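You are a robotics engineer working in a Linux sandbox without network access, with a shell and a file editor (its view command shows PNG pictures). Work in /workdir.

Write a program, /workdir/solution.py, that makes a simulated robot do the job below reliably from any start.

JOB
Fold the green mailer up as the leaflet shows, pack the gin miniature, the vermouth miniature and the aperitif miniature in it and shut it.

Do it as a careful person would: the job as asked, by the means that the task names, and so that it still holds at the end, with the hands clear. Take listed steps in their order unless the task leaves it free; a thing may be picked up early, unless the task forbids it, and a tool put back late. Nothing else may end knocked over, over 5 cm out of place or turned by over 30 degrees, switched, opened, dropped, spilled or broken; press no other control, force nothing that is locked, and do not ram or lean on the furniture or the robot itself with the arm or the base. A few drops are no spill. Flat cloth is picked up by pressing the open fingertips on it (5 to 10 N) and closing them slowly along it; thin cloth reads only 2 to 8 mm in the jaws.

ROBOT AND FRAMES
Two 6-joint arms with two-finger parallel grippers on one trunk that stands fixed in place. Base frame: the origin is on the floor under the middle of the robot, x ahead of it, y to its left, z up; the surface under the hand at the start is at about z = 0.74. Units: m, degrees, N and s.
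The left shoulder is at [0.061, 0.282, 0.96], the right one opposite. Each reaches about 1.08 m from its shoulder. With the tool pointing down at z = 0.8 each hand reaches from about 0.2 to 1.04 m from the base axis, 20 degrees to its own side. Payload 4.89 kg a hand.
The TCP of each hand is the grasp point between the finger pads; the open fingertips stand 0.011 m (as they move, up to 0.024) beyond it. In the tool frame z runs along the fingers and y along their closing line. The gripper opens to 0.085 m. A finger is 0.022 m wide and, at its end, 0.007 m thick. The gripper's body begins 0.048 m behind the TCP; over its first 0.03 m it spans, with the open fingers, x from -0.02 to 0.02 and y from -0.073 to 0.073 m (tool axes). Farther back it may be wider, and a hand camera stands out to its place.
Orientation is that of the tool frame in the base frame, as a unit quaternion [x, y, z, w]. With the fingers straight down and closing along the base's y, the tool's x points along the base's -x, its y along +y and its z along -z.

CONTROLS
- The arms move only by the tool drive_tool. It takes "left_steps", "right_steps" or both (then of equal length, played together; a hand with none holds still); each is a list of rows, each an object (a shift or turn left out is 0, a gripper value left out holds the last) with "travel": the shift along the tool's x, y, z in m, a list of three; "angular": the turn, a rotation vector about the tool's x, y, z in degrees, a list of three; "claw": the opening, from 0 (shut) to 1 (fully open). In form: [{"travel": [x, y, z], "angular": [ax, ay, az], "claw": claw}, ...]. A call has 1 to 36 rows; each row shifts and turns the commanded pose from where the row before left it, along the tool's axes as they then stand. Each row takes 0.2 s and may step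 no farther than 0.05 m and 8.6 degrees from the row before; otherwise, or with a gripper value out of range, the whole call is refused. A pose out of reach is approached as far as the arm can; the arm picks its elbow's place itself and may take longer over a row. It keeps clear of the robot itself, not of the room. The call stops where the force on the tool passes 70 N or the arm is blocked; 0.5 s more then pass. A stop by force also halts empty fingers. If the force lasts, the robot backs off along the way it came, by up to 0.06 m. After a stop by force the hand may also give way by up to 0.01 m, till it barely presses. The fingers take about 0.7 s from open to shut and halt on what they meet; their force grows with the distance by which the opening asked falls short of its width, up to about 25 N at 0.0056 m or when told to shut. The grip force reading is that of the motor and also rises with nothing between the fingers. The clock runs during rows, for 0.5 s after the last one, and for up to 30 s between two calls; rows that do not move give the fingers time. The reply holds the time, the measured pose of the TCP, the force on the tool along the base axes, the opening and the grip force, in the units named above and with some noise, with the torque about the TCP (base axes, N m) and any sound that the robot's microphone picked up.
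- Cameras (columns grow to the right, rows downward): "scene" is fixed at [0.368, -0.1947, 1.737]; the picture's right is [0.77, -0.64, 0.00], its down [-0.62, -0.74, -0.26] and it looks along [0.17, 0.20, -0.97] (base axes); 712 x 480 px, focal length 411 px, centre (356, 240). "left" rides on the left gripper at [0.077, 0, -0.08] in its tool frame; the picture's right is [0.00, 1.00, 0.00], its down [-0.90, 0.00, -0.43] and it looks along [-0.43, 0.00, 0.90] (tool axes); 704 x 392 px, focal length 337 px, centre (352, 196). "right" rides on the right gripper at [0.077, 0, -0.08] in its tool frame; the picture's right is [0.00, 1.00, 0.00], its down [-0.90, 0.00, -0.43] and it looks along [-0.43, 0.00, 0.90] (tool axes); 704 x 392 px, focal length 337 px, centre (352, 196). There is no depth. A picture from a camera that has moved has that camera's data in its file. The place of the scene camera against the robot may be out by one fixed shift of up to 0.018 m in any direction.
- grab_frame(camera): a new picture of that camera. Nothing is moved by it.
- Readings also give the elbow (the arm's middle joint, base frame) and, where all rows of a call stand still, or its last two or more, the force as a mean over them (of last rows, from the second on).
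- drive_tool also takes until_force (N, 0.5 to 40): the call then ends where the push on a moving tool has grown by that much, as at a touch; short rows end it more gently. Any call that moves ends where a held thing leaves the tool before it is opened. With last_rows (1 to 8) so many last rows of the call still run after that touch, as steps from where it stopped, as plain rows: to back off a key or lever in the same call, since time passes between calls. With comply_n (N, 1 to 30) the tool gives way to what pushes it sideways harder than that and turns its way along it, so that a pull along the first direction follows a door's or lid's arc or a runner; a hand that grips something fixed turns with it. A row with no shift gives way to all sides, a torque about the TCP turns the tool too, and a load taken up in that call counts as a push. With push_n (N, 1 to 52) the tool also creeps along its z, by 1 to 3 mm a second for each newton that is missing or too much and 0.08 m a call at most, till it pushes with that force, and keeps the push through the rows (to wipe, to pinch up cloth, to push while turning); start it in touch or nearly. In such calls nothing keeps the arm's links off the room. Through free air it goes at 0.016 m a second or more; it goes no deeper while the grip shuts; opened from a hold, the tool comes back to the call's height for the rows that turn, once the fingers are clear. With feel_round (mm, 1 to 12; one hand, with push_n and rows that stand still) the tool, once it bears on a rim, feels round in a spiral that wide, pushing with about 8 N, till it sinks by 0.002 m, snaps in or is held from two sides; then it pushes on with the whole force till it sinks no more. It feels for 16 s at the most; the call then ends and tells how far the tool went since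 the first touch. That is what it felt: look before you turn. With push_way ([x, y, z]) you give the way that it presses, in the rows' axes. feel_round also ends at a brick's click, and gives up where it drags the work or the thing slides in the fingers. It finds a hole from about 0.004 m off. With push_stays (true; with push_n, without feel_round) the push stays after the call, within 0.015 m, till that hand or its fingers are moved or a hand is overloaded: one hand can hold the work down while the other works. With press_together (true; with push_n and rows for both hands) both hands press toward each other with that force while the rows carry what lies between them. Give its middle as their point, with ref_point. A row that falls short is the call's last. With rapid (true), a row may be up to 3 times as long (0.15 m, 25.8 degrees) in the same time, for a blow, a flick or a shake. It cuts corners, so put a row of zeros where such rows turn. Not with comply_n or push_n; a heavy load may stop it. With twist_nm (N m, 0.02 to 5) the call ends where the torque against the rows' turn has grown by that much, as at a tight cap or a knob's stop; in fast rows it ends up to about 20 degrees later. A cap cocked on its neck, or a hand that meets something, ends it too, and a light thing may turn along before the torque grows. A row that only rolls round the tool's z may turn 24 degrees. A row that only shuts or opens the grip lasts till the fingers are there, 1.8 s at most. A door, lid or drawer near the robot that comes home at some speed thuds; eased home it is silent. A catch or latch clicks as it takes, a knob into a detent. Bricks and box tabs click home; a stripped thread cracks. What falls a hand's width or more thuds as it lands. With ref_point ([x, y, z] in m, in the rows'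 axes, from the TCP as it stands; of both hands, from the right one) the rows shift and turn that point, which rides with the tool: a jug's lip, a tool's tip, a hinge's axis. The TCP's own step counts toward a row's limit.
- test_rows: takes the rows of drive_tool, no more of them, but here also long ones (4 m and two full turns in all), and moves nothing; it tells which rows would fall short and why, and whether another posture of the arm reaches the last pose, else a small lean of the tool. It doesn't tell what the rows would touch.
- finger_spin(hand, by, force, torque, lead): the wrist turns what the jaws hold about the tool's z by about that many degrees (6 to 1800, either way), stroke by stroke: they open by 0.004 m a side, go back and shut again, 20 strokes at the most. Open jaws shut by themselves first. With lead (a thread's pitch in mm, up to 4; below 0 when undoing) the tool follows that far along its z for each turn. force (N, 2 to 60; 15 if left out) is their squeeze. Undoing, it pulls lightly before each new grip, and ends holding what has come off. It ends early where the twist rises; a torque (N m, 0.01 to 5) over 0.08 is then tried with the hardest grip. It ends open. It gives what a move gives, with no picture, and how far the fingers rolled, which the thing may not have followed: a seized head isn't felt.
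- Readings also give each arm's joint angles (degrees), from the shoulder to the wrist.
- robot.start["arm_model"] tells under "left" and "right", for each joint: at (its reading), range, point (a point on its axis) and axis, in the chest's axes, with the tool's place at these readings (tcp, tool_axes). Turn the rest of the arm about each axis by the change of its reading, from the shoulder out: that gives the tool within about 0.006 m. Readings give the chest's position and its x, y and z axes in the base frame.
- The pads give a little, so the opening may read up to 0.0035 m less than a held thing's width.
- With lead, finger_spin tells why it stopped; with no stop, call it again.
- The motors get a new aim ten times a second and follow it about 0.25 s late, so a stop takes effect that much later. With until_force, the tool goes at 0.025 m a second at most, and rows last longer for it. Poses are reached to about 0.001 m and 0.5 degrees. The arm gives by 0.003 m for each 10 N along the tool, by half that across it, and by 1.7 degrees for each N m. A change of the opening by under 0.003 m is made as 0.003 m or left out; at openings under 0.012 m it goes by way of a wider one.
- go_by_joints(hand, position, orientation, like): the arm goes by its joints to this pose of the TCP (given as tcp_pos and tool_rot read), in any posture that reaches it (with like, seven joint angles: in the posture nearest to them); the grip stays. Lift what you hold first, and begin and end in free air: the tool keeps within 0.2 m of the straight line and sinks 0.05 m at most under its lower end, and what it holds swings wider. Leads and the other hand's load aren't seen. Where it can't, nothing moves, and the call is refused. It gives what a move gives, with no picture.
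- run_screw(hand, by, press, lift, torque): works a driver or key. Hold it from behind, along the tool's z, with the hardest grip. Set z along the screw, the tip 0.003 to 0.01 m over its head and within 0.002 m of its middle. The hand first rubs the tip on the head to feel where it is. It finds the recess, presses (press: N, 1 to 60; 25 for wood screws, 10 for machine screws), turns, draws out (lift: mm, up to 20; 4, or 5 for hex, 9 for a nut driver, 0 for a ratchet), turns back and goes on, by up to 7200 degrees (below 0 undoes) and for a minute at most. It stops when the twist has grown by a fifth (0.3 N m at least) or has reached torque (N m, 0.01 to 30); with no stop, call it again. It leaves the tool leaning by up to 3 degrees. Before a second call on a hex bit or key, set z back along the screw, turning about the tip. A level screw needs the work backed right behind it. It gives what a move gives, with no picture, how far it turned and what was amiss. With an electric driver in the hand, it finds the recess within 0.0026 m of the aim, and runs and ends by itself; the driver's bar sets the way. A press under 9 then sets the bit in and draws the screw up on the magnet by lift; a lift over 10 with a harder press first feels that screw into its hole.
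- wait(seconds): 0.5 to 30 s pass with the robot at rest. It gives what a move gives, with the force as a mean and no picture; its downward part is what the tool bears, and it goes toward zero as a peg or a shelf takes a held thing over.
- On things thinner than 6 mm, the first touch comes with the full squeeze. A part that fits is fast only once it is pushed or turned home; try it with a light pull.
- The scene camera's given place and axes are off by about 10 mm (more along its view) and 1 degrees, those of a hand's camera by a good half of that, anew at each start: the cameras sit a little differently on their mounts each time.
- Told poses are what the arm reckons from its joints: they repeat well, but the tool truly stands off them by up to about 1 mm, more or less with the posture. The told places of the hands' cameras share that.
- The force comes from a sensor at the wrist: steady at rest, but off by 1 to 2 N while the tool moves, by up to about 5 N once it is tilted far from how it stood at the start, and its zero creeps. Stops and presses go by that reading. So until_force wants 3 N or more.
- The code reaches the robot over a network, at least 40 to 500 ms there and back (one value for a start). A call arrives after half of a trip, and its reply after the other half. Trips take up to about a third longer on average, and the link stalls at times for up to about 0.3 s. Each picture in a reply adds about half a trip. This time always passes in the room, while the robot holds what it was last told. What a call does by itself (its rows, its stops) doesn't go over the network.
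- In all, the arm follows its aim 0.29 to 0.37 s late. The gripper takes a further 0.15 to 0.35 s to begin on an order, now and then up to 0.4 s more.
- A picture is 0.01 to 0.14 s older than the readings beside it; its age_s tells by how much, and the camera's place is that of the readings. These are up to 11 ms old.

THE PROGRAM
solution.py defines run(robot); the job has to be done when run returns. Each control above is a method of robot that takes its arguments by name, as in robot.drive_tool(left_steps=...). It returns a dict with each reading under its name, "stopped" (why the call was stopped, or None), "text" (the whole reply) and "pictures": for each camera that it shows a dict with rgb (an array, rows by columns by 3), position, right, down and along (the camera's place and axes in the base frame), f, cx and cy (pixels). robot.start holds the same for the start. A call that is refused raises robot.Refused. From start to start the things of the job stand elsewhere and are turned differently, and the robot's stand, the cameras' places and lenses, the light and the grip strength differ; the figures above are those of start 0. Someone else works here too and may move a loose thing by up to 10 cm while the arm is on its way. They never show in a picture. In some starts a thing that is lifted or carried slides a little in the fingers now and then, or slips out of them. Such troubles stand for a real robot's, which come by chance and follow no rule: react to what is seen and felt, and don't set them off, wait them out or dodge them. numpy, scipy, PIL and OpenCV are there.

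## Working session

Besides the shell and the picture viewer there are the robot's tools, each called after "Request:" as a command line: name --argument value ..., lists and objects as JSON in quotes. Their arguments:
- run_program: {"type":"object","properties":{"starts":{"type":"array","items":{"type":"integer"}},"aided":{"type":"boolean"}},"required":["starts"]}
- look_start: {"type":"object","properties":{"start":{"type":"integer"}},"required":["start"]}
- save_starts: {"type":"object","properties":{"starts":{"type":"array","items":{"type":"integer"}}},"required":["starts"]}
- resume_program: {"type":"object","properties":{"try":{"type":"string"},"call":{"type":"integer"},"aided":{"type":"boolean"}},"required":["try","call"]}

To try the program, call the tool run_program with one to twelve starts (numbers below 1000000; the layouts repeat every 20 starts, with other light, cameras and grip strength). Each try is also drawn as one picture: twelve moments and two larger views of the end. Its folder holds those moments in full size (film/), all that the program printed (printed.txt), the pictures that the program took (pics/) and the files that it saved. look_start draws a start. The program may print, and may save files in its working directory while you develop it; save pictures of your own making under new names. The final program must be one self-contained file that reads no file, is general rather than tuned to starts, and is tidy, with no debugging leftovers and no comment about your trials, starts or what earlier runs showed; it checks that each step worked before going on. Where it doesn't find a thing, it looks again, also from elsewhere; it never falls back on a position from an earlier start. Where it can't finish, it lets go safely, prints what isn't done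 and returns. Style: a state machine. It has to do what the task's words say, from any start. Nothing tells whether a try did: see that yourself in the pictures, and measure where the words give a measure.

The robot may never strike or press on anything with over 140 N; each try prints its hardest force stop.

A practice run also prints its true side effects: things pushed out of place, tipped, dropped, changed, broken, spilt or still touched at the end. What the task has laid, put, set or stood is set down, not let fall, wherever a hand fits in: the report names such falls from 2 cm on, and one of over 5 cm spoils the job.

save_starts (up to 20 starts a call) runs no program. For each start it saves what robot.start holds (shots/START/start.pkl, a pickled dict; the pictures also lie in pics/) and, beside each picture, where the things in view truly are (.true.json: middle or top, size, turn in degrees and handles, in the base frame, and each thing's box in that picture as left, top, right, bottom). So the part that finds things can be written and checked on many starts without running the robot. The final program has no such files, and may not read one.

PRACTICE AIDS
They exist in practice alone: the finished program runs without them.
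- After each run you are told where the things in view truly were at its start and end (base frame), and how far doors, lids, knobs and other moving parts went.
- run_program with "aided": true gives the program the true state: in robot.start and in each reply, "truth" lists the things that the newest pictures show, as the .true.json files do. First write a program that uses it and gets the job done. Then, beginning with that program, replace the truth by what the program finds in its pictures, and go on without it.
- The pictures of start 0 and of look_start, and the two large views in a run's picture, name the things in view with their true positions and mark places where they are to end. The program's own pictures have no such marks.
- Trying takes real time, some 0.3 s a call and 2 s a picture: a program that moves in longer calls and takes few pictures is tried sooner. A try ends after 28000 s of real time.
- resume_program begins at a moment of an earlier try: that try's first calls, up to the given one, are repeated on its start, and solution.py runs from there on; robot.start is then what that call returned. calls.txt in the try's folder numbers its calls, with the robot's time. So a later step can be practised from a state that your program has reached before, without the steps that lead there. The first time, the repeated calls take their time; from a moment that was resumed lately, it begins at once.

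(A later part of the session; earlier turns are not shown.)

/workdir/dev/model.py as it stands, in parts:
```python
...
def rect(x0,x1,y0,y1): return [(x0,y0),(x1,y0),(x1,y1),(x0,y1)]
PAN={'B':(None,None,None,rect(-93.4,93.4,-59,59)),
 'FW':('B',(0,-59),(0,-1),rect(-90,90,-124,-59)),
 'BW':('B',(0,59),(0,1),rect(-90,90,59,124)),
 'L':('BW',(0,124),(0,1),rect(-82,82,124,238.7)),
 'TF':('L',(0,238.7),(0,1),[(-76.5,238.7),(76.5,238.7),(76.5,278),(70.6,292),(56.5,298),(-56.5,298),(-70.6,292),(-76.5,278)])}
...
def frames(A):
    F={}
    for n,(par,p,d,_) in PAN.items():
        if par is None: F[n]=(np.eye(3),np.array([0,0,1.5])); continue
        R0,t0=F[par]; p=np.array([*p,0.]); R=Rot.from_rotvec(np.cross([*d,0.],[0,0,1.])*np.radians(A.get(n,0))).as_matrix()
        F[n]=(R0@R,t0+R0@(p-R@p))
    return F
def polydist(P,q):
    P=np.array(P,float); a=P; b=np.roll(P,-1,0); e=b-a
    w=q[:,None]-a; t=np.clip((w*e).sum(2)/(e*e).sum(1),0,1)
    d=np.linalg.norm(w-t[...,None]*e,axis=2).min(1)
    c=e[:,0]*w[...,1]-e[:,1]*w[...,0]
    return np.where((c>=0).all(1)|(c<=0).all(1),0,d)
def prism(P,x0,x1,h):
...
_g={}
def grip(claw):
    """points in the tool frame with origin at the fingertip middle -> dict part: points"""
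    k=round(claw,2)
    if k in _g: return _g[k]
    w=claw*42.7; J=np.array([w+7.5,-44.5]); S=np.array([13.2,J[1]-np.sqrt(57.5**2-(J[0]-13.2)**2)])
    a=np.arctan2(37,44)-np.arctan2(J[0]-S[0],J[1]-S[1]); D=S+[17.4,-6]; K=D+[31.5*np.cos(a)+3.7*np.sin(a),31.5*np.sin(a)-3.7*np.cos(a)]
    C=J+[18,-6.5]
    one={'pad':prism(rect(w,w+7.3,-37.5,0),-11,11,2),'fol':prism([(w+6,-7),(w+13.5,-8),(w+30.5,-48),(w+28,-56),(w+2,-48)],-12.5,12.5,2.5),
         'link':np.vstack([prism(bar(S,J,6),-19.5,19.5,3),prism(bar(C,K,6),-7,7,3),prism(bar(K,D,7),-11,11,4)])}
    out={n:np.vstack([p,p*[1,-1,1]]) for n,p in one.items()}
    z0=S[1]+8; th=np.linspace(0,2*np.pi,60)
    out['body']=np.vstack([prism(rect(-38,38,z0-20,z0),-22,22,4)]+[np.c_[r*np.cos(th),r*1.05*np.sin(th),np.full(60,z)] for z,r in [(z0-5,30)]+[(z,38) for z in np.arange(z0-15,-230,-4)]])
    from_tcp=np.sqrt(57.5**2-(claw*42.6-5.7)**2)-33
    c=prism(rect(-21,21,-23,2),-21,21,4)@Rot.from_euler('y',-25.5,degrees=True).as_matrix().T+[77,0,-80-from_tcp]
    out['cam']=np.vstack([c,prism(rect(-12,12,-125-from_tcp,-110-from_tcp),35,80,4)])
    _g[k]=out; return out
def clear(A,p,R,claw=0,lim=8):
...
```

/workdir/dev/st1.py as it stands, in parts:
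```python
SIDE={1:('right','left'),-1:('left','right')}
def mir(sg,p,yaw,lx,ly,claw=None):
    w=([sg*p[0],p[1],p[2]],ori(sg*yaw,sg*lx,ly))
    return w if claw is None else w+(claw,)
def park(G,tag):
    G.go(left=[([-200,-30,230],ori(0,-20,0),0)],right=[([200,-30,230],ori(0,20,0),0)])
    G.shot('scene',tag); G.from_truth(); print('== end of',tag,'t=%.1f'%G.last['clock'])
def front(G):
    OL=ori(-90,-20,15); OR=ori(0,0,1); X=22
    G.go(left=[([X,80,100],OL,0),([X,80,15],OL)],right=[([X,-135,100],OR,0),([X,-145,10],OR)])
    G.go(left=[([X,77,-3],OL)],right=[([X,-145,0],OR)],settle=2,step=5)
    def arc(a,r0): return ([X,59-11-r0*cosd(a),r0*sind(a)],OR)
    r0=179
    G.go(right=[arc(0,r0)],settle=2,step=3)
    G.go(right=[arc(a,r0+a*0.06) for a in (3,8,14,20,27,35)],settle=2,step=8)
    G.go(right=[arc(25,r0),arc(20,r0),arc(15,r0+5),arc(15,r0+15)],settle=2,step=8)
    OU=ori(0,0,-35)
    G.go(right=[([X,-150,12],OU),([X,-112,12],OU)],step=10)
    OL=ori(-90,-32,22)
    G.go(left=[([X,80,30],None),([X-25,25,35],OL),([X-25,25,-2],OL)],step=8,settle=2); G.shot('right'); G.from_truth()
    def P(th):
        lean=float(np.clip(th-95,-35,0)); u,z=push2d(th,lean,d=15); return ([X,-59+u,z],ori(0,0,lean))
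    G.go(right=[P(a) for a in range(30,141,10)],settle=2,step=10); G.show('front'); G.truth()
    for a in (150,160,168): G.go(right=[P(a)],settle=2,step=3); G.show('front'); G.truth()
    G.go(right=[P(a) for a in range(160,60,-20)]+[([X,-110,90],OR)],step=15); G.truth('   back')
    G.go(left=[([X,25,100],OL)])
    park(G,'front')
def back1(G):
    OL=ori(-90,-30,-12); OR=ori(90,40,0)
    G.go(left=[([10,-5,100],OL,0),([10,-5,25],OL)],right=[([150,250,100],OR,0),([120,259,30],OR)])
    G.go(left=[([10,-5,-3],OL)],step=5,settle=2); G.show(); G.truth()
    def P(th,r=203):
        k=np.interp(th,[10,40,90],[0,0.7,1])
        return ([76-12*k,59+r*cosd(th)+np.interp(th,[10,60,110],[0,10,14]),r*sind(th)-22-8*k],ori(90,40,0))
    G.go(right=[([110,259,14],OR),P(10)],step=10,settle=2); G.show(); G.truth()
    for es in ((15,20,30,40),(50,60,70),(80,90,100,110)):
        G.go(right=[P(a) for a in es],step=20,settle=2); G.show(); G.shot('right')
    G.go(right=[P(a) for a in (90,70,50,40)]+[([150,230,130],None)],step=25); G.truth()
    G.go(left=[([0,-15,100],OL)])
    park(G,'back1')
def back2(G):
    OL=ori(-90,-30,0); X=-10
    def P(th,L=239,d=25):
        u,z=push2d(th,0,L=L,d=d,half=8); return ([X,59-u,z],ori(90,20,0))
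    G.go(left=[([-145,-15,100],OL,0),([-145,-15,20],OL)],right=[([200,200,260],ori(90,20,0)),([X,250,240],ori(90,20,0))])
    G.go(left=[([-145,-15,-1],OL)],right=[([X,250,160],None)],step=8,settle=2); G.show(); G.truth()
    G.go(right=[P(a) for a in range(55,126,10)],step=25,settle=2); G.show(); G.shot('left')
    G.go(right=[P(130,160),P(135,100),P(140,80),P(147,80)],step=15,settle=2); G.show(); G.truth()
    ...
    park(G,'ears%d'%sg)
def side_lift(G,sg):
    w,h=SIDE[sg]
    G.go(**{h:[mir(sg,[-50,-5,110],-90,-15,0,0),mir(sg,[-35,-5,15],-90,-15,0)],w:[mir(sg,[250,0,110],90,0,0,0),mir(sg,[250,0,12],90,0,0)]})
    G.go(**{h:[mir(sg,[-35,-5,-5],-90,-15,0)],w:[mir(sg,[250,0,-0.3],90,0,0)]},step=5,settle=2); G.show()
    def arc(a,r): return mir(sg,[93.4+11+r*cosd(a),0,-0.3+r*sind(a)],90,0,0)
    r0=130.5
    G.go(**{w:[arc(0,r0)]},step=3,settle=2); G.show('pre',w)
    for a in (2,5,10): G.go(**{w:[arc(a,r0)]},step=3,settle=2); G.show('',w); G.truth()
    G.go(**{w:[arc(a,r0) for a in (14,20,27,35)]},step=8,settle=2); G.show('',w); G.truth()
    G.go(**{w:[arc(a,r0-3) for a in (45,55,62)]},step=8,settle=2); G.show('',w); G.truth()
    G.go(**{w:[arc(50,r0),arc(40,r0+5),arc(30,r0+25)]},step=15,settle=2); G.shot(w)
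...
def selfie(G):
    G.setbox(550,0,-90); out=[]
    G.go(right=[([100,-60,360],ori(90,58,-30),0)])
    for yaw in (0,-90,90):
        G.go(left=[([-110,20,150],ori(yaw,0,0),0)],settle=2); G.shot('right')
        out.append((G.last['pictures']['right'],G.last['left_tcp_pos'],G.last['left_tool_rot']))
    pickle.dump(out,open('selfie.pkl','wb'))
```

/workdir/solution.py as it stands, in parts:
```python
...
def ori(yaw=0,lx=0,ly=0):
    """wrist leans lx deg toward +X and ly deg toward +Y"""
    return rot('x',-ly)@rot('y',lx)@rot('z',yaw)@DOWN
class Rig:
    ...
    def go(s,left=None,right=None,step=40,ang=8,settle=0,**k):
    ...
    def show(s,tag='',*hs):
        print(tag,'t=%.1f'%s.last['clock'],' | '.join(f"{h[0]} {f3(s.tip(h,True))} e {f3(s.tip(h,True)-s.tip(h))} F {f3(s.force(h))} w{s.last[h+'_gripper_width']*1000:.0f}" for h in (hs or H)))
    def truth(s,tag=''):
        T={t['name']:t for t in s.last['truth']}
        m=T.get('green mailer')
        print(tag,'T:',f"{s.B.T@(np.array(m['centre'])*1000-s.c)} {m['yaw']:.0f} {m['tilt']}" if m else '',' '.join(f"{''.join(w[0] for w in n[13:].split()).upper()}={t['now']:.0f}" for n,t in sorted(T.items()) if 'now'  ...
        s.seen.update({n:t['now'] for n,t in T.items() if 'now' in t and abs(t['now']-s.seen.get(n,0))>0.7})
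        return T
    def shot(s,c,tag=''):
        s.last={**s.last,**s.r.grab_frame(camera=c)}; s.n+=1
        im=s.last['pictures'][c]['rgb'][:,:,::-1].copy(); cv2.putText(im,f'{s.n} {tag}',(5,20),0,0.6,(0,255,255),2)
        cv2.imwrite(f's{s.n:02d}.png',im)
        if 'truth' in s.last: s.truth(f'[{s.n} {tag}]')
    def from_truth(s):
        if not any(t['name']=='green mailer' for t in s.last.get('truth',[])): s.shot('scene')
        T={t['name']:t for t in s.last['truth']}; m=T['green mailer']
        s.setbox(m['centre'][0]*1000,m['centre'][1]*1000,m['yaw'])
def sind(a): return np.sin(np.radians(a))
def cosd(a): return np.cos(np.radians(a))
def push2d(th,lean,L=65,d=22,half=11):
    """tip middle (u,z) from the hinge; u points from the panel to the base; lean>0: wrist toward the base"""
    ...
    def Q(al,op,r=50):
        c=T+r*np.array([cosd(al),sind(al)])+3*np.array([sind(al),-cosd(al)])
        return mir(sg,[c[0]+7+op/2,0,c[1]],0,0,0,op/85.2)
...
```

Request:
run_program --starts '[9]' --aided true

```text
start 9: the program ran to its end; ended at 16 s after 7 calls; force stops 0; side effects: none; picture: runs/023_start9/film.png
truly, at the start (base frame, m): green mailer middle [0.551, 0.015, 0.741], turned -80.0 degrees; gin miniature middle [0.777, 0.257, 0.75], turned 93.0 degrees; green mailer inside top [0.555, 0.016, 0.743], turned -80.0 degrees; vermouth miniature middle [0.693, 0.346, 0.75], turned -60.0 degrees; aperitif miniature middle [0.698, -0.203, 0.75], turned -96.0 degrees; green mailer right inner wall middle [0.584, -0.179, 0.741], turned to 0.0 degrees (shut 90.0, open 0.0); green mailer right wall top middle [0.578, -0.144, 0.741], turned to 0.0 degrees (shut 90.0, open 0.0); green mailer right back ear middle [0.659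, -0.084, 0.741], turned to 0.0 degrees (shut 90.0, open 0.0); green mailer right outer wall middle [0.572, -0.109, 0.741], turned to -0.0 degrees (shut 90.0, open 0.0); green mailer right lid wing middle [0.748, -0.059, 0.741], turned to 0.0 degrees (shut 90.0, open 0.0); green mailer left inner wall middle [0.517, 0.21, 0.741], turned to 0.0 degrees (shut 90.0, open 0.0); green mailer right front ear middle [0.482, -0.115, 0.741], turned to -0.0 degrees (shut 90.0, open 0.0); green mailer left wall top middle [0.523, 0.175, 0.741], turned to 0.0 degrees (shut 90.0, open 0.0); green mailer left back ear middle [0.62, 0.145, 0.741], turned to 0.0 degrees (shut 90.0, open 0.0); green mailer left outer wall middle [0.529, 0.139, 0.741], turned to -0.0 degrees (shut 90.0, open 0.0); green mailer back wall middle [0.641, 0.031, 0.741], turned to -0.0 degrees (shut 90.0, open 0.0)
truly, at the end (base frame, m): green mailer middle [0.551, 0.015, 0.741], turned -80.0 degrees; gin miniature middle [0.777, 0.257, 0.75], turned 93.0 degrees; green mailer inside top [0.555, 0.016, 0.743], turned -80.0 degrees; vermouth miniature middle [0.693, 0.346, 0.75], turned -60.0 degrees; aperitif miniature middle [0.698, -0.203, 0.75], turned -96.0 degrees; green mailer left outer wall middle [0.529, 0.139, 0.741], turned to -0.0 degrees (shut 90.0, open 0.0); green mailer left back ear middle [0.62, 0.145, 0.741], turned to 0.0 degrees (shut 90.0, open 0.0); green mailer left wall top middle [0.523, 0.175, 0.741], turned to 0.0 degrees (shut 90.0, open 0.0); green mailer back wall middle [0.641, 0.031, 0.741], turned to -0.0 degrees (shut 90.0, open 0.0); green mailer left inner wall middle [0.517, 0.21, 0.741], turned to 0.0 degrees (shut 90.0, open 0.0); green mailer left front ear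 middle [0.442, 0.114, 0.741], turned to -0.0 degrees (shut 90.0, open 0.0); green mailer left lid wing middle [0.712, 0.151, 0.741], turned to 0.0 degrees (shut 90.0, open 0.0); green mailer front wall middle [0.461, 0.0, 0.741], turned to 0.0 degrees (shut 90.0, open 0.0); green mailer lid middle [0.73, 0.046, 0.741], turned to -0.0 degrees (shut 90.0, open 0.0); green mailer right back ear middle [0.659, -0.084, 0.741], turned to 0.0 degrees (shut 90.0, open 0.0); green mailer right outer wall middle [0.572, -0.109, 0.741], turned to -0.0 degrees (shut 90.0, open 0.0)
truly, parts that move: green mailer right inner wall turns from 90 (shut) to 0 (open) degrees: 0 at the start, 0 to 0 on the way, 0 at the end; green mailer right wall top turns from 90 (shut) to 0 (open) degrees: 0 at the start, 0 to 0 on the way, 0 at the end; green mailer right back ear turns from 90 (shut) to 0 (open) degrees: 0 at the start, 0 to 0 on the way, 0 at the end; green mailer right outer wall turns from 90 (shut) to 0 (open) degrees: -0 at the start, -0 to -0 on the way, -0 at the end; green mailer right lid wing turns from 90 (shut) to 0 (open) degrees: 0 at the start, 0 to 0 on the way, 0 at the end; green mailer left inner wall turns from 90 (shut) to 0 (open) degrees: 0 at the start, 0 to 0 on the way, 0 at the end; green mailer right front ear turns from 90 (shut) to 0 (open) degrees: -0 at the start, -0 to -0 on the way, -0 at the end; green mailer left wall top turns from 90 (shut) to 0 (open) degrees: 0 at the start, 0 to 0 on the way, 0 at the end
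```

```bash
cd /workdir && cat > /tmp/c.py <<'E'
import sys,os,pickle,glob; sys.path.insert(0,'/workdir/dev')
from model import *
o=pickle.load(open(sorted(glob.glob('/workdir/runs/*'))[-1]+'/selfie.pkl','rb')); ims=[]
for c,p,q in o:
    R=Rot.from_quat(q).as_matrix(); tip=np.array(p)*1000+R[:,2]*24.2
    im=cv2.resize((255*(c['rgb'][:,:,::-1]/255.)**0.55).astype(np.uint8),None,fx=2,fy=2,interpolation=cv2.INTER_CUBIC); im2=im.copy()
    for n,P in grip(0).items():
        W=(P[::3]@R.T+tip)/1000-c['position']; u=(c['cx']+c['f']*(W@c['right'])/(W@c['along']))*2; v=(c['cy']+c['f']*(W@c['down'])/(W@c['along']))*2
        k=(u>0)&(u<1400)&(v>0)&(v<780); im2[v[k].astype(int),u[k].astype(int)]=(0,255,255)
    ims.append(cv2.rotate(im2,cv2.ROTATE_180)[:,400:1000])
cv2.imwrite('/workdir/v/a.jpg',np.hstack(ims))
E
python3 /tmp/c.py
```

```text
(no output)
```

View /workdir/v/a.jpg

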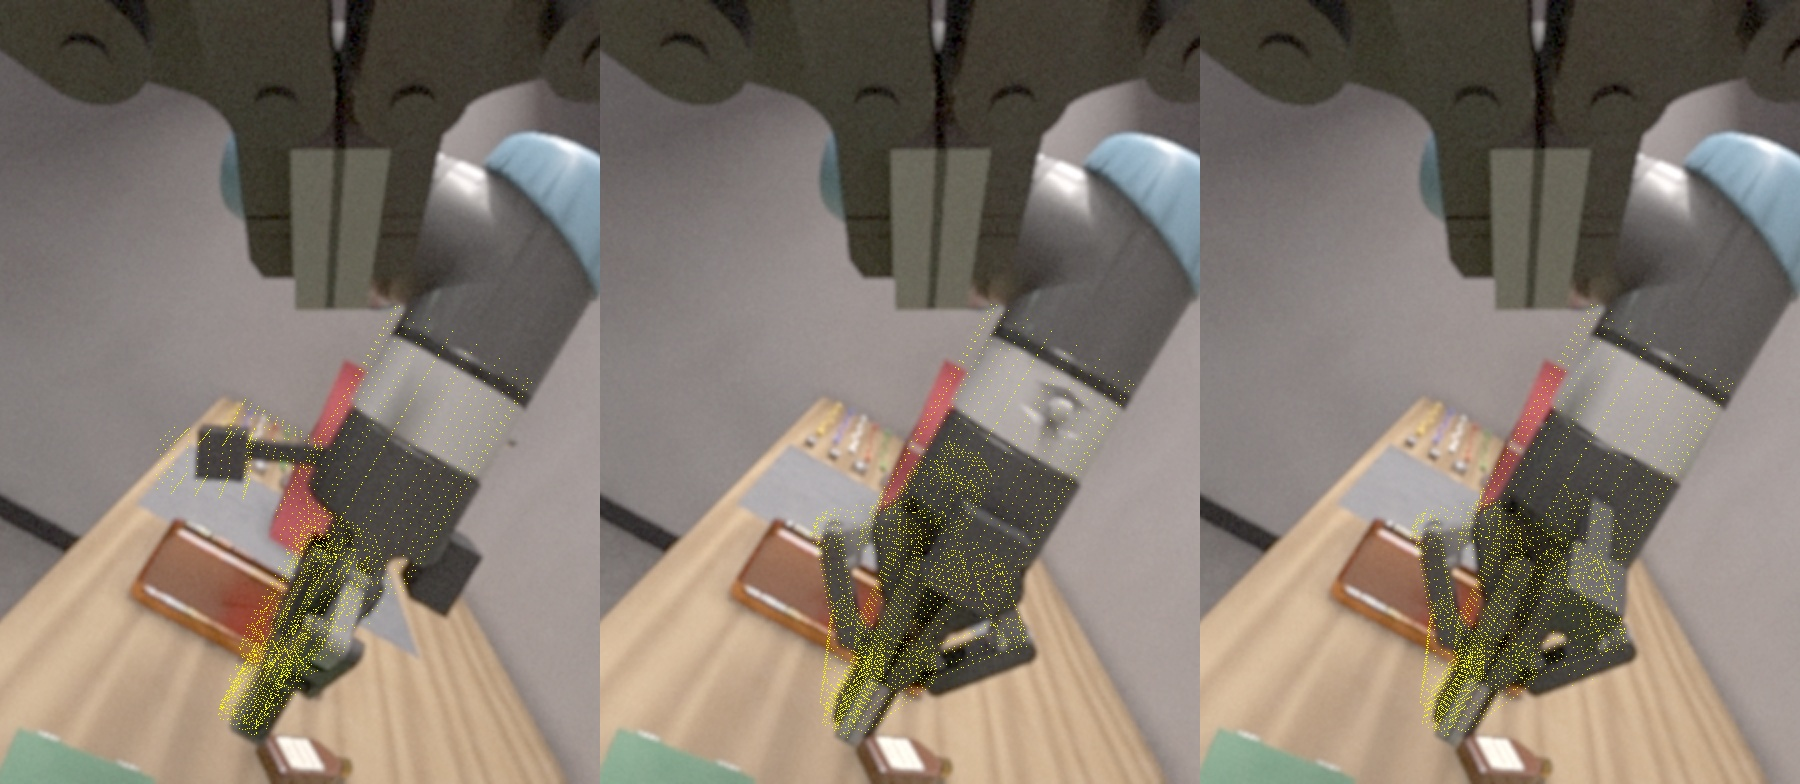

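```bash
cd /workdir && python3 - <<'E'
s=open('dev/model.py').read()
s=s.replace("c=prism(rect(-21,21,-23,2),-21,21,4)@","c=prism(rect(-21,21,-28,2),-16,16,4)@").replace("    _g[k]=out; return out","    out['knob']=prism(rect(-25,25,-111-from_tcp,-69-from_tcp),-66,-30,4)\n    _g[k]=out; return out")
open('dev/model.py','w').write(s)
s=open('dev/st1.py').read()
a=s.index("def front(G)"); b=s.index("def side_lift")
s=s[:a]+'''def front(G):
    OL=ori(0,-20,15); OR=ori(0,0,1); X=22
    G.go(left=[([X,80,100],OL,0),([X,80,15],OL)],right=[([X,-135,100],OR,0),([X,-145,10],OR)])
    G.go(left=[([X,77,-3],OL)],right=[([X,-145,0],OR)],settle=2,step=5)
    def arc(a,r0): return ([X,59-11-r0*cosd(a),r0*sind(a)],OR)
    r0=179
    G.go(right=[arc(0,r0)],settle=2,step=3)
    G.go(right=[arc(a,r0+a*0.06) for a in (3,8,14,20,27,37)],settle=2,step=8)
    G.go(right=[arc(25,r0),arc(20,r0),arc(15,r0+5),arc(15,r0+15)],settle=2,step=8)
    OU=ori(0,0,-35)
    G.go(right=[([X,-150,12],OU),([X,-112,12],OU)],step=10)
    OL=ori(-90,-30,0)
    G.go(left=[([X,80,30],None),([0,0,35],OL),([0,0,0],OL)],step=8,settle=2); G.shot('right'); G.from_truth()
    def P(th):
        lean=float(np.clip(th-115,-35,0)); u,z=push2d(th,lean,d=15); return ([X,-59+u,z],ori(0,0,lean))
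    G.go(right=[P(a) for a in range(30,101,10)],settle=2,step=10); G.show('front'); G.truth()
    G.go(right=[P(a) for a in (80,60,45)]+[([X+10,-135,80],None)],step=15); G.truth('   back')
    OR=ori(90,40,0)
    G.go(right=[([200,-50,150],ori(45,30,0)),([200,230,100],OR,0),([120,259,30],OR)])
    def P(th,r=203):
        k=np.interp(th,[10,40,90],[0,0.7,1])
        return ([76-12*k,59+r*cosd(th)+np.interp(th,[10,60,110],[0,10,14]),r*sind(th)-22-8*k],ori(90,40,0))
    G.go(right=[([110,259,14],OR),P(10)],step=10,settle=2); G.show(); G.truth()
    G.go(right=[P(a) for a in (15,20,30,40,50,60,70,80,92)],step=20,settle=2); G.show(); G.truth()
    G.go(right=[P(a) for a in (70,50,35)]+[([150,240,130],None)],step=25); G.truth()
    G.go(left=[([-20,-15,100],OL)])
    park(G,'front')
def back2(G):
    OL=ori(-90,-30,0); X=-20
    def P(th,L=239,d=25):
        u,z=push2d(th,0,L=L,d=d,half=8); return ([X,59-u,z+3],ori(90,20,0))
    G.go(left=[([-148,0,100],OL,0),([-148,0,20],OL)],right=[([200,200,260],ori(90,20,0)),([X,275,220],ori(90,20,0))])
    G.go(left=[([-148,0,-1],OL)],right=[([X,275,130],None)],step=12,settle=2); G.show(); G.truth()
    G.go(right=[P(a) for a in range(45,126,10)],step=25,settle=2); G.show(); G.truth()
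    G.go(right=[P(130,160),P(135,100),P(140,80)],step=15,settle=2); G.show(); G.truth()
    for a in (150,160,168): G.go(right=[P(a,80)],step=3,settle=2); G.show('back'); G.truth()
    G.go(right=[P(150,80),P(140,80),P(130,160),P(120),P(100),P(80),P(70),([150,160,280],ori(90,20,0))],step=25); G.shot('left'); G.from_truth()
    X=-25
    def P(th):
        lean=float(np.clip(th-95,-35,0)); u,z=push2d(th,lean,d=15); return ([X,-59+u,z+1],ori(0,8,lean))
    G.go(right=[([220,30,230],ori(45,20,0)),([100,-130,150],ori(0,8,-20)),([X,-140,70],ori(0,8,-35)),P(35)])
    G.go(right=[P(a) for a in range(50,141,10)],settle=2,step=10); G.show('front'); G.truth()
    for a in (155,168): G.go(right=[P(a)],settle=2,step=3); G.show('front'); G.truth()
    G.go(right=[P(a) for a in range(160,60,-20)]+[([X,-110,100],None)],step=15); G.truth('   back')
    G.go(left=[([-170,0,100],OL)])
    park(G,'back2')
def earpose(sg,fb,e,z=13,rho=44):
    c=np.array([90,fb*60.])+rho*np.array([cosd(e),-fb*sind(e)])+np.interp(e,[90,170],[11,12.5 if fb<0 else 8])*np.array([sind(e),fb*cosd(e)])
    E=[-55,0,45,90,135,170]
    if fb<0: yaw=0; lx=np.interp(e,E,[0,0,22,30,20,8]); ly=np.interp(e,E,[-15,-15,-15,-5,5,8])
    else: yaw=90; lx=np.interp(e,E,[45,45,45,35,22,12]); ly=np.interp(e,E,[15,15,0,-15,-25,-30]); z+=2
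    return mir(sg,[c[0],c[1],z],yaw,lx,ly)
def ears(G,sg):
    w,h=SIDE[sg]
    G.go(**{h:[mir(sg,[-50,-12,110],-90,-15,0,0),mir(sg,[-45,-8,15],-90,-15,0)]})
    G.go(**{h:[mir(sg,[-45,-8,-5],-90,-15,0)]},step=6)
    for fb in (-1,1):
        P=lambda e,z=13:earpose(sg,fb,e,z)
        s=P(-50)
        G.go(**{w:[mir(sg,[200,fb*60,130],0 if fb<0 else 90,25,0),([sg*190,fb*140,110],s[1]),([sg*125,fb*140,30],s[1]),([sg*112,fb*125,15],s[1])]})
        for es in (range(-45,91,15),(105,120,135,150,160,168)):
            G.go(**{w:[P(e) for e in es]},step=10,settle=2); G.show('ear',w); G.truth()
        G.go(**{w:[P(150),P(130,40),P(120,80),mir(sg,[150,-20,110],0 if fb<0 else 90,25,-10)]},step=15); G.truth()
    G.go(**{h:[mir(sg,[-60,-12,110],-90,-12,0,0)]})
    park(G,'ears%d'%sg)
'''+s[b:]
open('dev/st1.py','w').write(s)
E
dev/mk 'G.from_truth(); front(G); back2(G); ears(G,1); ears(G,-1)'; python3 dev/dry.py
cat > /tmp/c.py <<'E'
import sys,os; sys.path.insert(0,'/workdir/dev'); sys.path.insert(0,'/workdir'); os.chdir('/tmp/dry')
from model import *
from solution import *
print=__builtins__.print
for fb in (-1,1):
  for e in list(range(-45,151,15))+[160,168]:
    p,R=earpose(1,fb,e)
    A={'FW':88,'BW':92 if e<100 else 86,'RFE':e if fb<0 else 90,'RBE':e if fb>0 else -35}
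    print(fb,e,clear(A,np.array(p),R,lim=12))
print(clear({'FW':88,'BW':92},np.array([-45,-8,5]),ori(-90,-15,0),lim=15))
print(clear({'FW':55,'BW':85,'L':10},np.array([0,0,8]),ori(-90,-30,0),lim=15))
print(clear({'FW':100,'BW':10},np.array([0,0,8]),ori(-90,-30,0),lim=15))
for a,e in ((120,0),(135,0),(145,-20),(155,-55)): print(clear({'FW':55,'BW':a,'LBE':e},np.array([-148,0,7]),ori(-90,-30,0),lim=15))
for th in (90,110,130,150,165):
    lean=float(np.clip(th-95,-35,0)); u,z=push2d(th,lean,d=15); print(th,clear({'FW':th,'BW':89},np.array([-25,-59+u,z+1]),ori(0,8,lean),lim=20))
E
python3 /tmp/c.py
```

```text
call 9 arms 44 links 5,5 row 12 [] (9, 'knob', 'knob', 12)
call 10 arms 54 links 5,5 row 0 [] (19, 'knob', 'knob', 0)
call 39 arms 54 links 5,5 row 9 [] (8, 'knob', 'link', 9)
call 40 arms 63 links 5,5 row 0 [] (17, 'knob', 'link', 0)
call 43 arms 58 links 5,5 row 9 [] (10, 'knob', 'knob', 9)
call 52 arms 54 links 5,5 row 9 [] (8, 'link', 'knob', 9)
call 53 arms 63 links 5,5 row 0 [] (17, 'link', 'knob', 0)
call 56 arms 58 links 5,5 row 9 [] (10, 'knob', 'knob', 9)
calls 60 time 183
-1 -45 table:10.2p RFE:-1.5f
-1 -30 table:10.2p RFE:-1.5f
-1 -15 table:10.2p RFE:-1.5p
-1 0 table:10.2p RFE:-0.6p
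-1 15 table:9.3p RFE:-1.5p ROW:8.4p
-1 30 table:8.4p RFE:-1.5f ROW:5.4p
-1 45 table:7.5p RFE:-1.5f ROW:4.5p
-1 60 table:7.8p RFE:-1.4f ROW:4.8p
-1 75 table:8.1p RFE:-1.2f ROW:5.1p
-1 90 table:8.4p B:11.6p RFE:1.8f ROW:5.4p RLW:11.8k
-1 105 table:9.4p B:6.9p RFE:-1.5f ROW:6.4p
-1 120 table:9.8p B:6.8p RFE:-1.5f ROW:11.0p RLW:11.7k
-1 135 table:9.6p B:6.6p RFE:-1.5f L:10.6k RLW:10.3k
-1 150 table:9.9p B:6.9p RFE:-1.5f
-1 160 table:10.2p B:7.2p RFE:-1.5f FW:11.0l
-1 168 table:10.4p B:7.4p FW:6.3l RFE:-1.5l
1 -45 table:5.6p RBE:-1.5p
1 -30 table:5.6p RBE:-1.5p
1 -15 table:5.6p RBE:-1.3f
1 0 table:5.6p RBE:-1.5f ROW:6.5p
1 15 table:6.1p RBE:-0.8f ROW:3.8p
1 30 table:6.6p RBE:-0.9f ROW:3.6p
1 45 table:7.2p RBE:-0.9f ROW:4.2p RLW:11.1k
1 60 table:7.1p RBE:-0.7p ROW:4.1p RLW:10.5k
1 75 table:7.0p RBE:-0.6p ROW:4.0p
1 90 table:7.0p RFE:6.1f RBE:0.5p ROW:4.0p RLW:8.7l
1 105 table:7.4p B:6.2p RFE:-1.5f RBE:-1.4p ROW:4.4p
1 120 table:7.8p B:4.8p RFE:-1.5f RBE:-1.3f ROW:8.5p
1 135 table:8.2p B:5.2p RFE:-1.5f RBE:-1.5p FW:-1.4l
1 150 table:8.7p B:5.7p RBE:-1.5f RFE:-1.1l FW:-1.5l
1 160 table:9.0p B:6.0p RBE:-1.4f RFE:2.5l FW:-0.1l
1 168 table:9.3p B:6.3p BW:7.0f RBE:-1.0f FW:4.6l L:8.8l RFE:7.9b RLW:9.9l
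table:2.2p B:-0.8p FW:5.4l BW:14.0l L:0.2l LLW:3.3l
table:2.5p B:-0.5p BW:8.6l L:-1.0l LLW:14.0b
table:2.5p B:-0.5p FW:-0.5l
table:1.5p LOW:-1.5p LWT:0.1p LIW:4.7f LBE:13.3f LLW:0.5k
table:1.5p LOW:-1.5p LWT:0.1p LIW:4.7f LBE:6.0f
table:1.5p LOW:-1.5p LWT:0.1p LIW:4.7f LBE:13.0f
table:1.5p LOW:-1.5p LWT:0.1p LIW:4.7f
90 FW:-1.0f
110 FW:-0.0p
130 FW:-0.0p
150 FW:-0.0p
165 table:15.9p B:12.9p FW:-0.0p L:15.4k
```

```bash
cd /workdir && cat >> dev/model.py <<'E'
from scipy.spatial import cKDTree
_c={}
def cloud(claw,sub=4):
    k=(round(claw,2),sub)
    if k not in _c:
        P=np.vstack(list(grip(claw).values())); _,i=np.unique(np.round(P/sub),axis=0,return_index=True); _c[k]=P[i]
    return _c[k]
def cl(F,p,R,claw=0,ignore=(),lim=25,skip=0):
    """least distance to the card (skip: mm of fingertip left out)"""
    P=cloud(claw); W=P[P[:,2]<=-skip]@R.T+p; best=(lim,'')
    for n,(Rn,t) in F.items():
        if n in ignore: continue
        q=(W-t)@Rn; Q=np.array(PAN[n][3]); q=q[(abs(q[:,2])<best[0]+1.5)&(q[:,:2]>Q.min(0)-best[0]).all(1)&(q[:,:2]<Q.max(0)+best[0]).all(1)]
        if not len(q): continue
        d=polydist(Q,q[:,:2]); z=abs(q[:,2])-1.5
        best=min(best,(round(float(np.where(d>0,np.hypot(d,np.maximum(z,0)),z).min()),1),n))
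    return best
def tree(poses): return cKDTree(np.vstack([cloud(w[2] if len(w)>2 else 0,6)@w[1].T+w[0] for w in poses]))
def gg(T,p,R,claw=0): return round(float(min(40,T.query(cloud(claw,6)@R.T+p,distance_upper_bound=40)[0].min())),1)
E
cat > /tmp/h.py <<'E'
import sys,os; sys.path.insert(0,'/workdir/dev'); sys.path.insert(0,'/workdir'); os.chdir('/tmp/dry')
from model import *
from solution import *
import builtins; print=builtins.print
E
cat > /tmp/c.py <<'E'
exec(open('/tmp/h.py').read())
import itertools
# back ear first: best orientation per angle
for e in (90,105,120,135,150,168):
    p,_=earpose(1,1,e); F=frames({'FW':88,'BW':90,'RFE':-35,'RBE':e}); res=[]
    for yaw,lx,ly in itertools.product((90,60,30,0),(10,20,30,40),(-5,-12,-18,-24,-30)):
        c=cl(F,np.array(p),ori(yaw,lx,ly),ignore=('B','ROW','RBE')); res.append((c,yaw,lx,ly))
    print(e,sorted(res)[::-1][:4],[r for r in sorted(res)[::-1] if r[1]==90][:3])
# holder for the roll
T0=np.array([90,66.5]); W=[]
for al,op in ((135,20),(150,40),(165,50),(180,50)):
    c=T0+46*np.array([cosd(al),sind(al)])+3*np.array([sind(al),-cosd(al)]); W.append((np.array([c[0]+7+op/2,0,c[1]]),ori(0,0,0),op/85.2))
for al in (200,220,240,260):
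    c=T0+46*np.array([cosd(al),sind(al)])+4.8*np.array([sind(al),-cosd(al)]); op=96-c[0]; W.append((np.array([96-op/2,0,c[1]]),ori(0,0,0),op/85.2))
F=frames({'FW':89,'BW':89,'RFE':90,'RBE':90,'LFE':90,'LBE':90,'LOW':90,'LWT':90,'LIW':90})
for w in W: print(cl(F,*w,ignore=('B','ROW','RFE','RBE')),end=' ')
T=tree(W); res=[]
for yaw,lx,ly,x,y in itertools.product((-90,-60,-30),(-10,-20,-30),(0,-6,-12),(-20,-30,-40,-50),(-8,0)):
    p=np.array([x,y,6.]); R=ori(yaw,lx,ly); g=gg(T,p,R)
    if g>4: c=cl(F,p,R,ignore=('B',)); res.append((min(g,c[0]),g,c,yaw,lx,ly,x,y))
for r in sorted(res)[::-1][:8]: print(r)
E
time python3 /tmp/c.py
```

```text
90 [((20.6, 'RFE'), 60, 30, -18), ((19.0, 'RIW'), 60, 40, -18), ((17.5, 'RLW'), 0, 40, -24), ((17.4, 'RIW'), 90, 40, -24)] [((17.4, 'RIW'), 90, 40, -24), ((16.8, 'RLW'), 90, 40, -12), ((16.7, 'RLW'), 90, 40, -5)]
105 [((18.8, 'RIW'), 60, 40, -18), ((17.4, 'RFE'), 0, 10, -24), ((16.3, 'RLW'), 90, 40, -24), ((14.8, 'RFE'), 60, 30, -18)] [((16.3, 'RLW'), 90, 40, -24), ((12.6, 'RFE'), 90, 40, -30), ((10.7, 'RLW'), 90, 40, -5)]
120 [((15.8, 'RLW'), 0, 10, -24), ((13.9, 'RFE'), 60, 40, -18), ((13.9, 'RFE'), 0, 10, -30), ((11.3, 'RFE'), 30, 30, -24)] [((11.0, 'RFE'), 90, 40, -24), ((7.4, 'RFE'), 90, 40, -30), ((5.9, 'RLW'), 90, 20, -18)]
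135 [((13.1, 'RFE'), 0, 10, -30), ((11.7, 'RFE'), 60, 40, -18), ((10.5, 'RLW'), 0, 10, -24), ((6.1, 'RIW'), 30, 40, -30)] [((5.4, 'RFE'), 90, 40, -30), ((4.3, 'RLW'), 90, 40, -24), ((2.3, 'RLW'), 90, 10, -18)]
150 [((11.3, 'RFE'), 0, 10, -30), ((6.1, 'RIW'), 30, 40, -30), ((6.0, 'L'), 60, 40, -18), ((5.8, 'FW'), 60, 40, -24)] [((2.9, 'RLW'), 90, 40, -30), ((0.8, 'FW'), 90, 10, -24), ((-0.4, 'FW'), 90, 20, -24)]
168 [((3.5, 'RLW'), 60, 10, -30), ((2.1, 'L'), 90, 10, -30), ((1.1, 'RLW'), 0, 10, -30), ((-0.1, 'RLW'), 60, 20, -30)] [((2.1, 'L'), 90, 10, -30), ((-0.7, 'RLW'), 90, 20, -30), ((-1.4, 'BW'), 90, 40, -24)]
(1.4, 'TF') (1.6, 'TF') (1.7, 'L') (1.5, 'L') (1.2, 'L') (1.0, 'L') (0.8, 'L') (0.7, 'L') (4.8, 10.8, (4.8, 'LIW'), -90, -10, 0, -50, -8)
(3.6, 10.9, (3.6, 'FW'), -90, -20, 0, -30, -8)
(3.6, 10.4, (3.6, 'FW'), -90, -10, -6, -50, 0)
(2.4, 20.6, (2.4, 'LIW'), -90, -20, 0, -40, -8)
(1.4, 20.5, (1.4, 'FW'), -90, -20, -6, -40, 0)
(1.4, 10.6, (1.4, 'FW'), -90, -20, -6, -30, 0)
(1.3, 8.5, (1.3, 'LIW'), -60, -20, -6, -30, 0)
(1.3, 8.4, (1.3, 'LIW'), -60, -20, -6, -30, -8)
real	0m5.040s
user	0m4.652s
sys	0m0.129s
```

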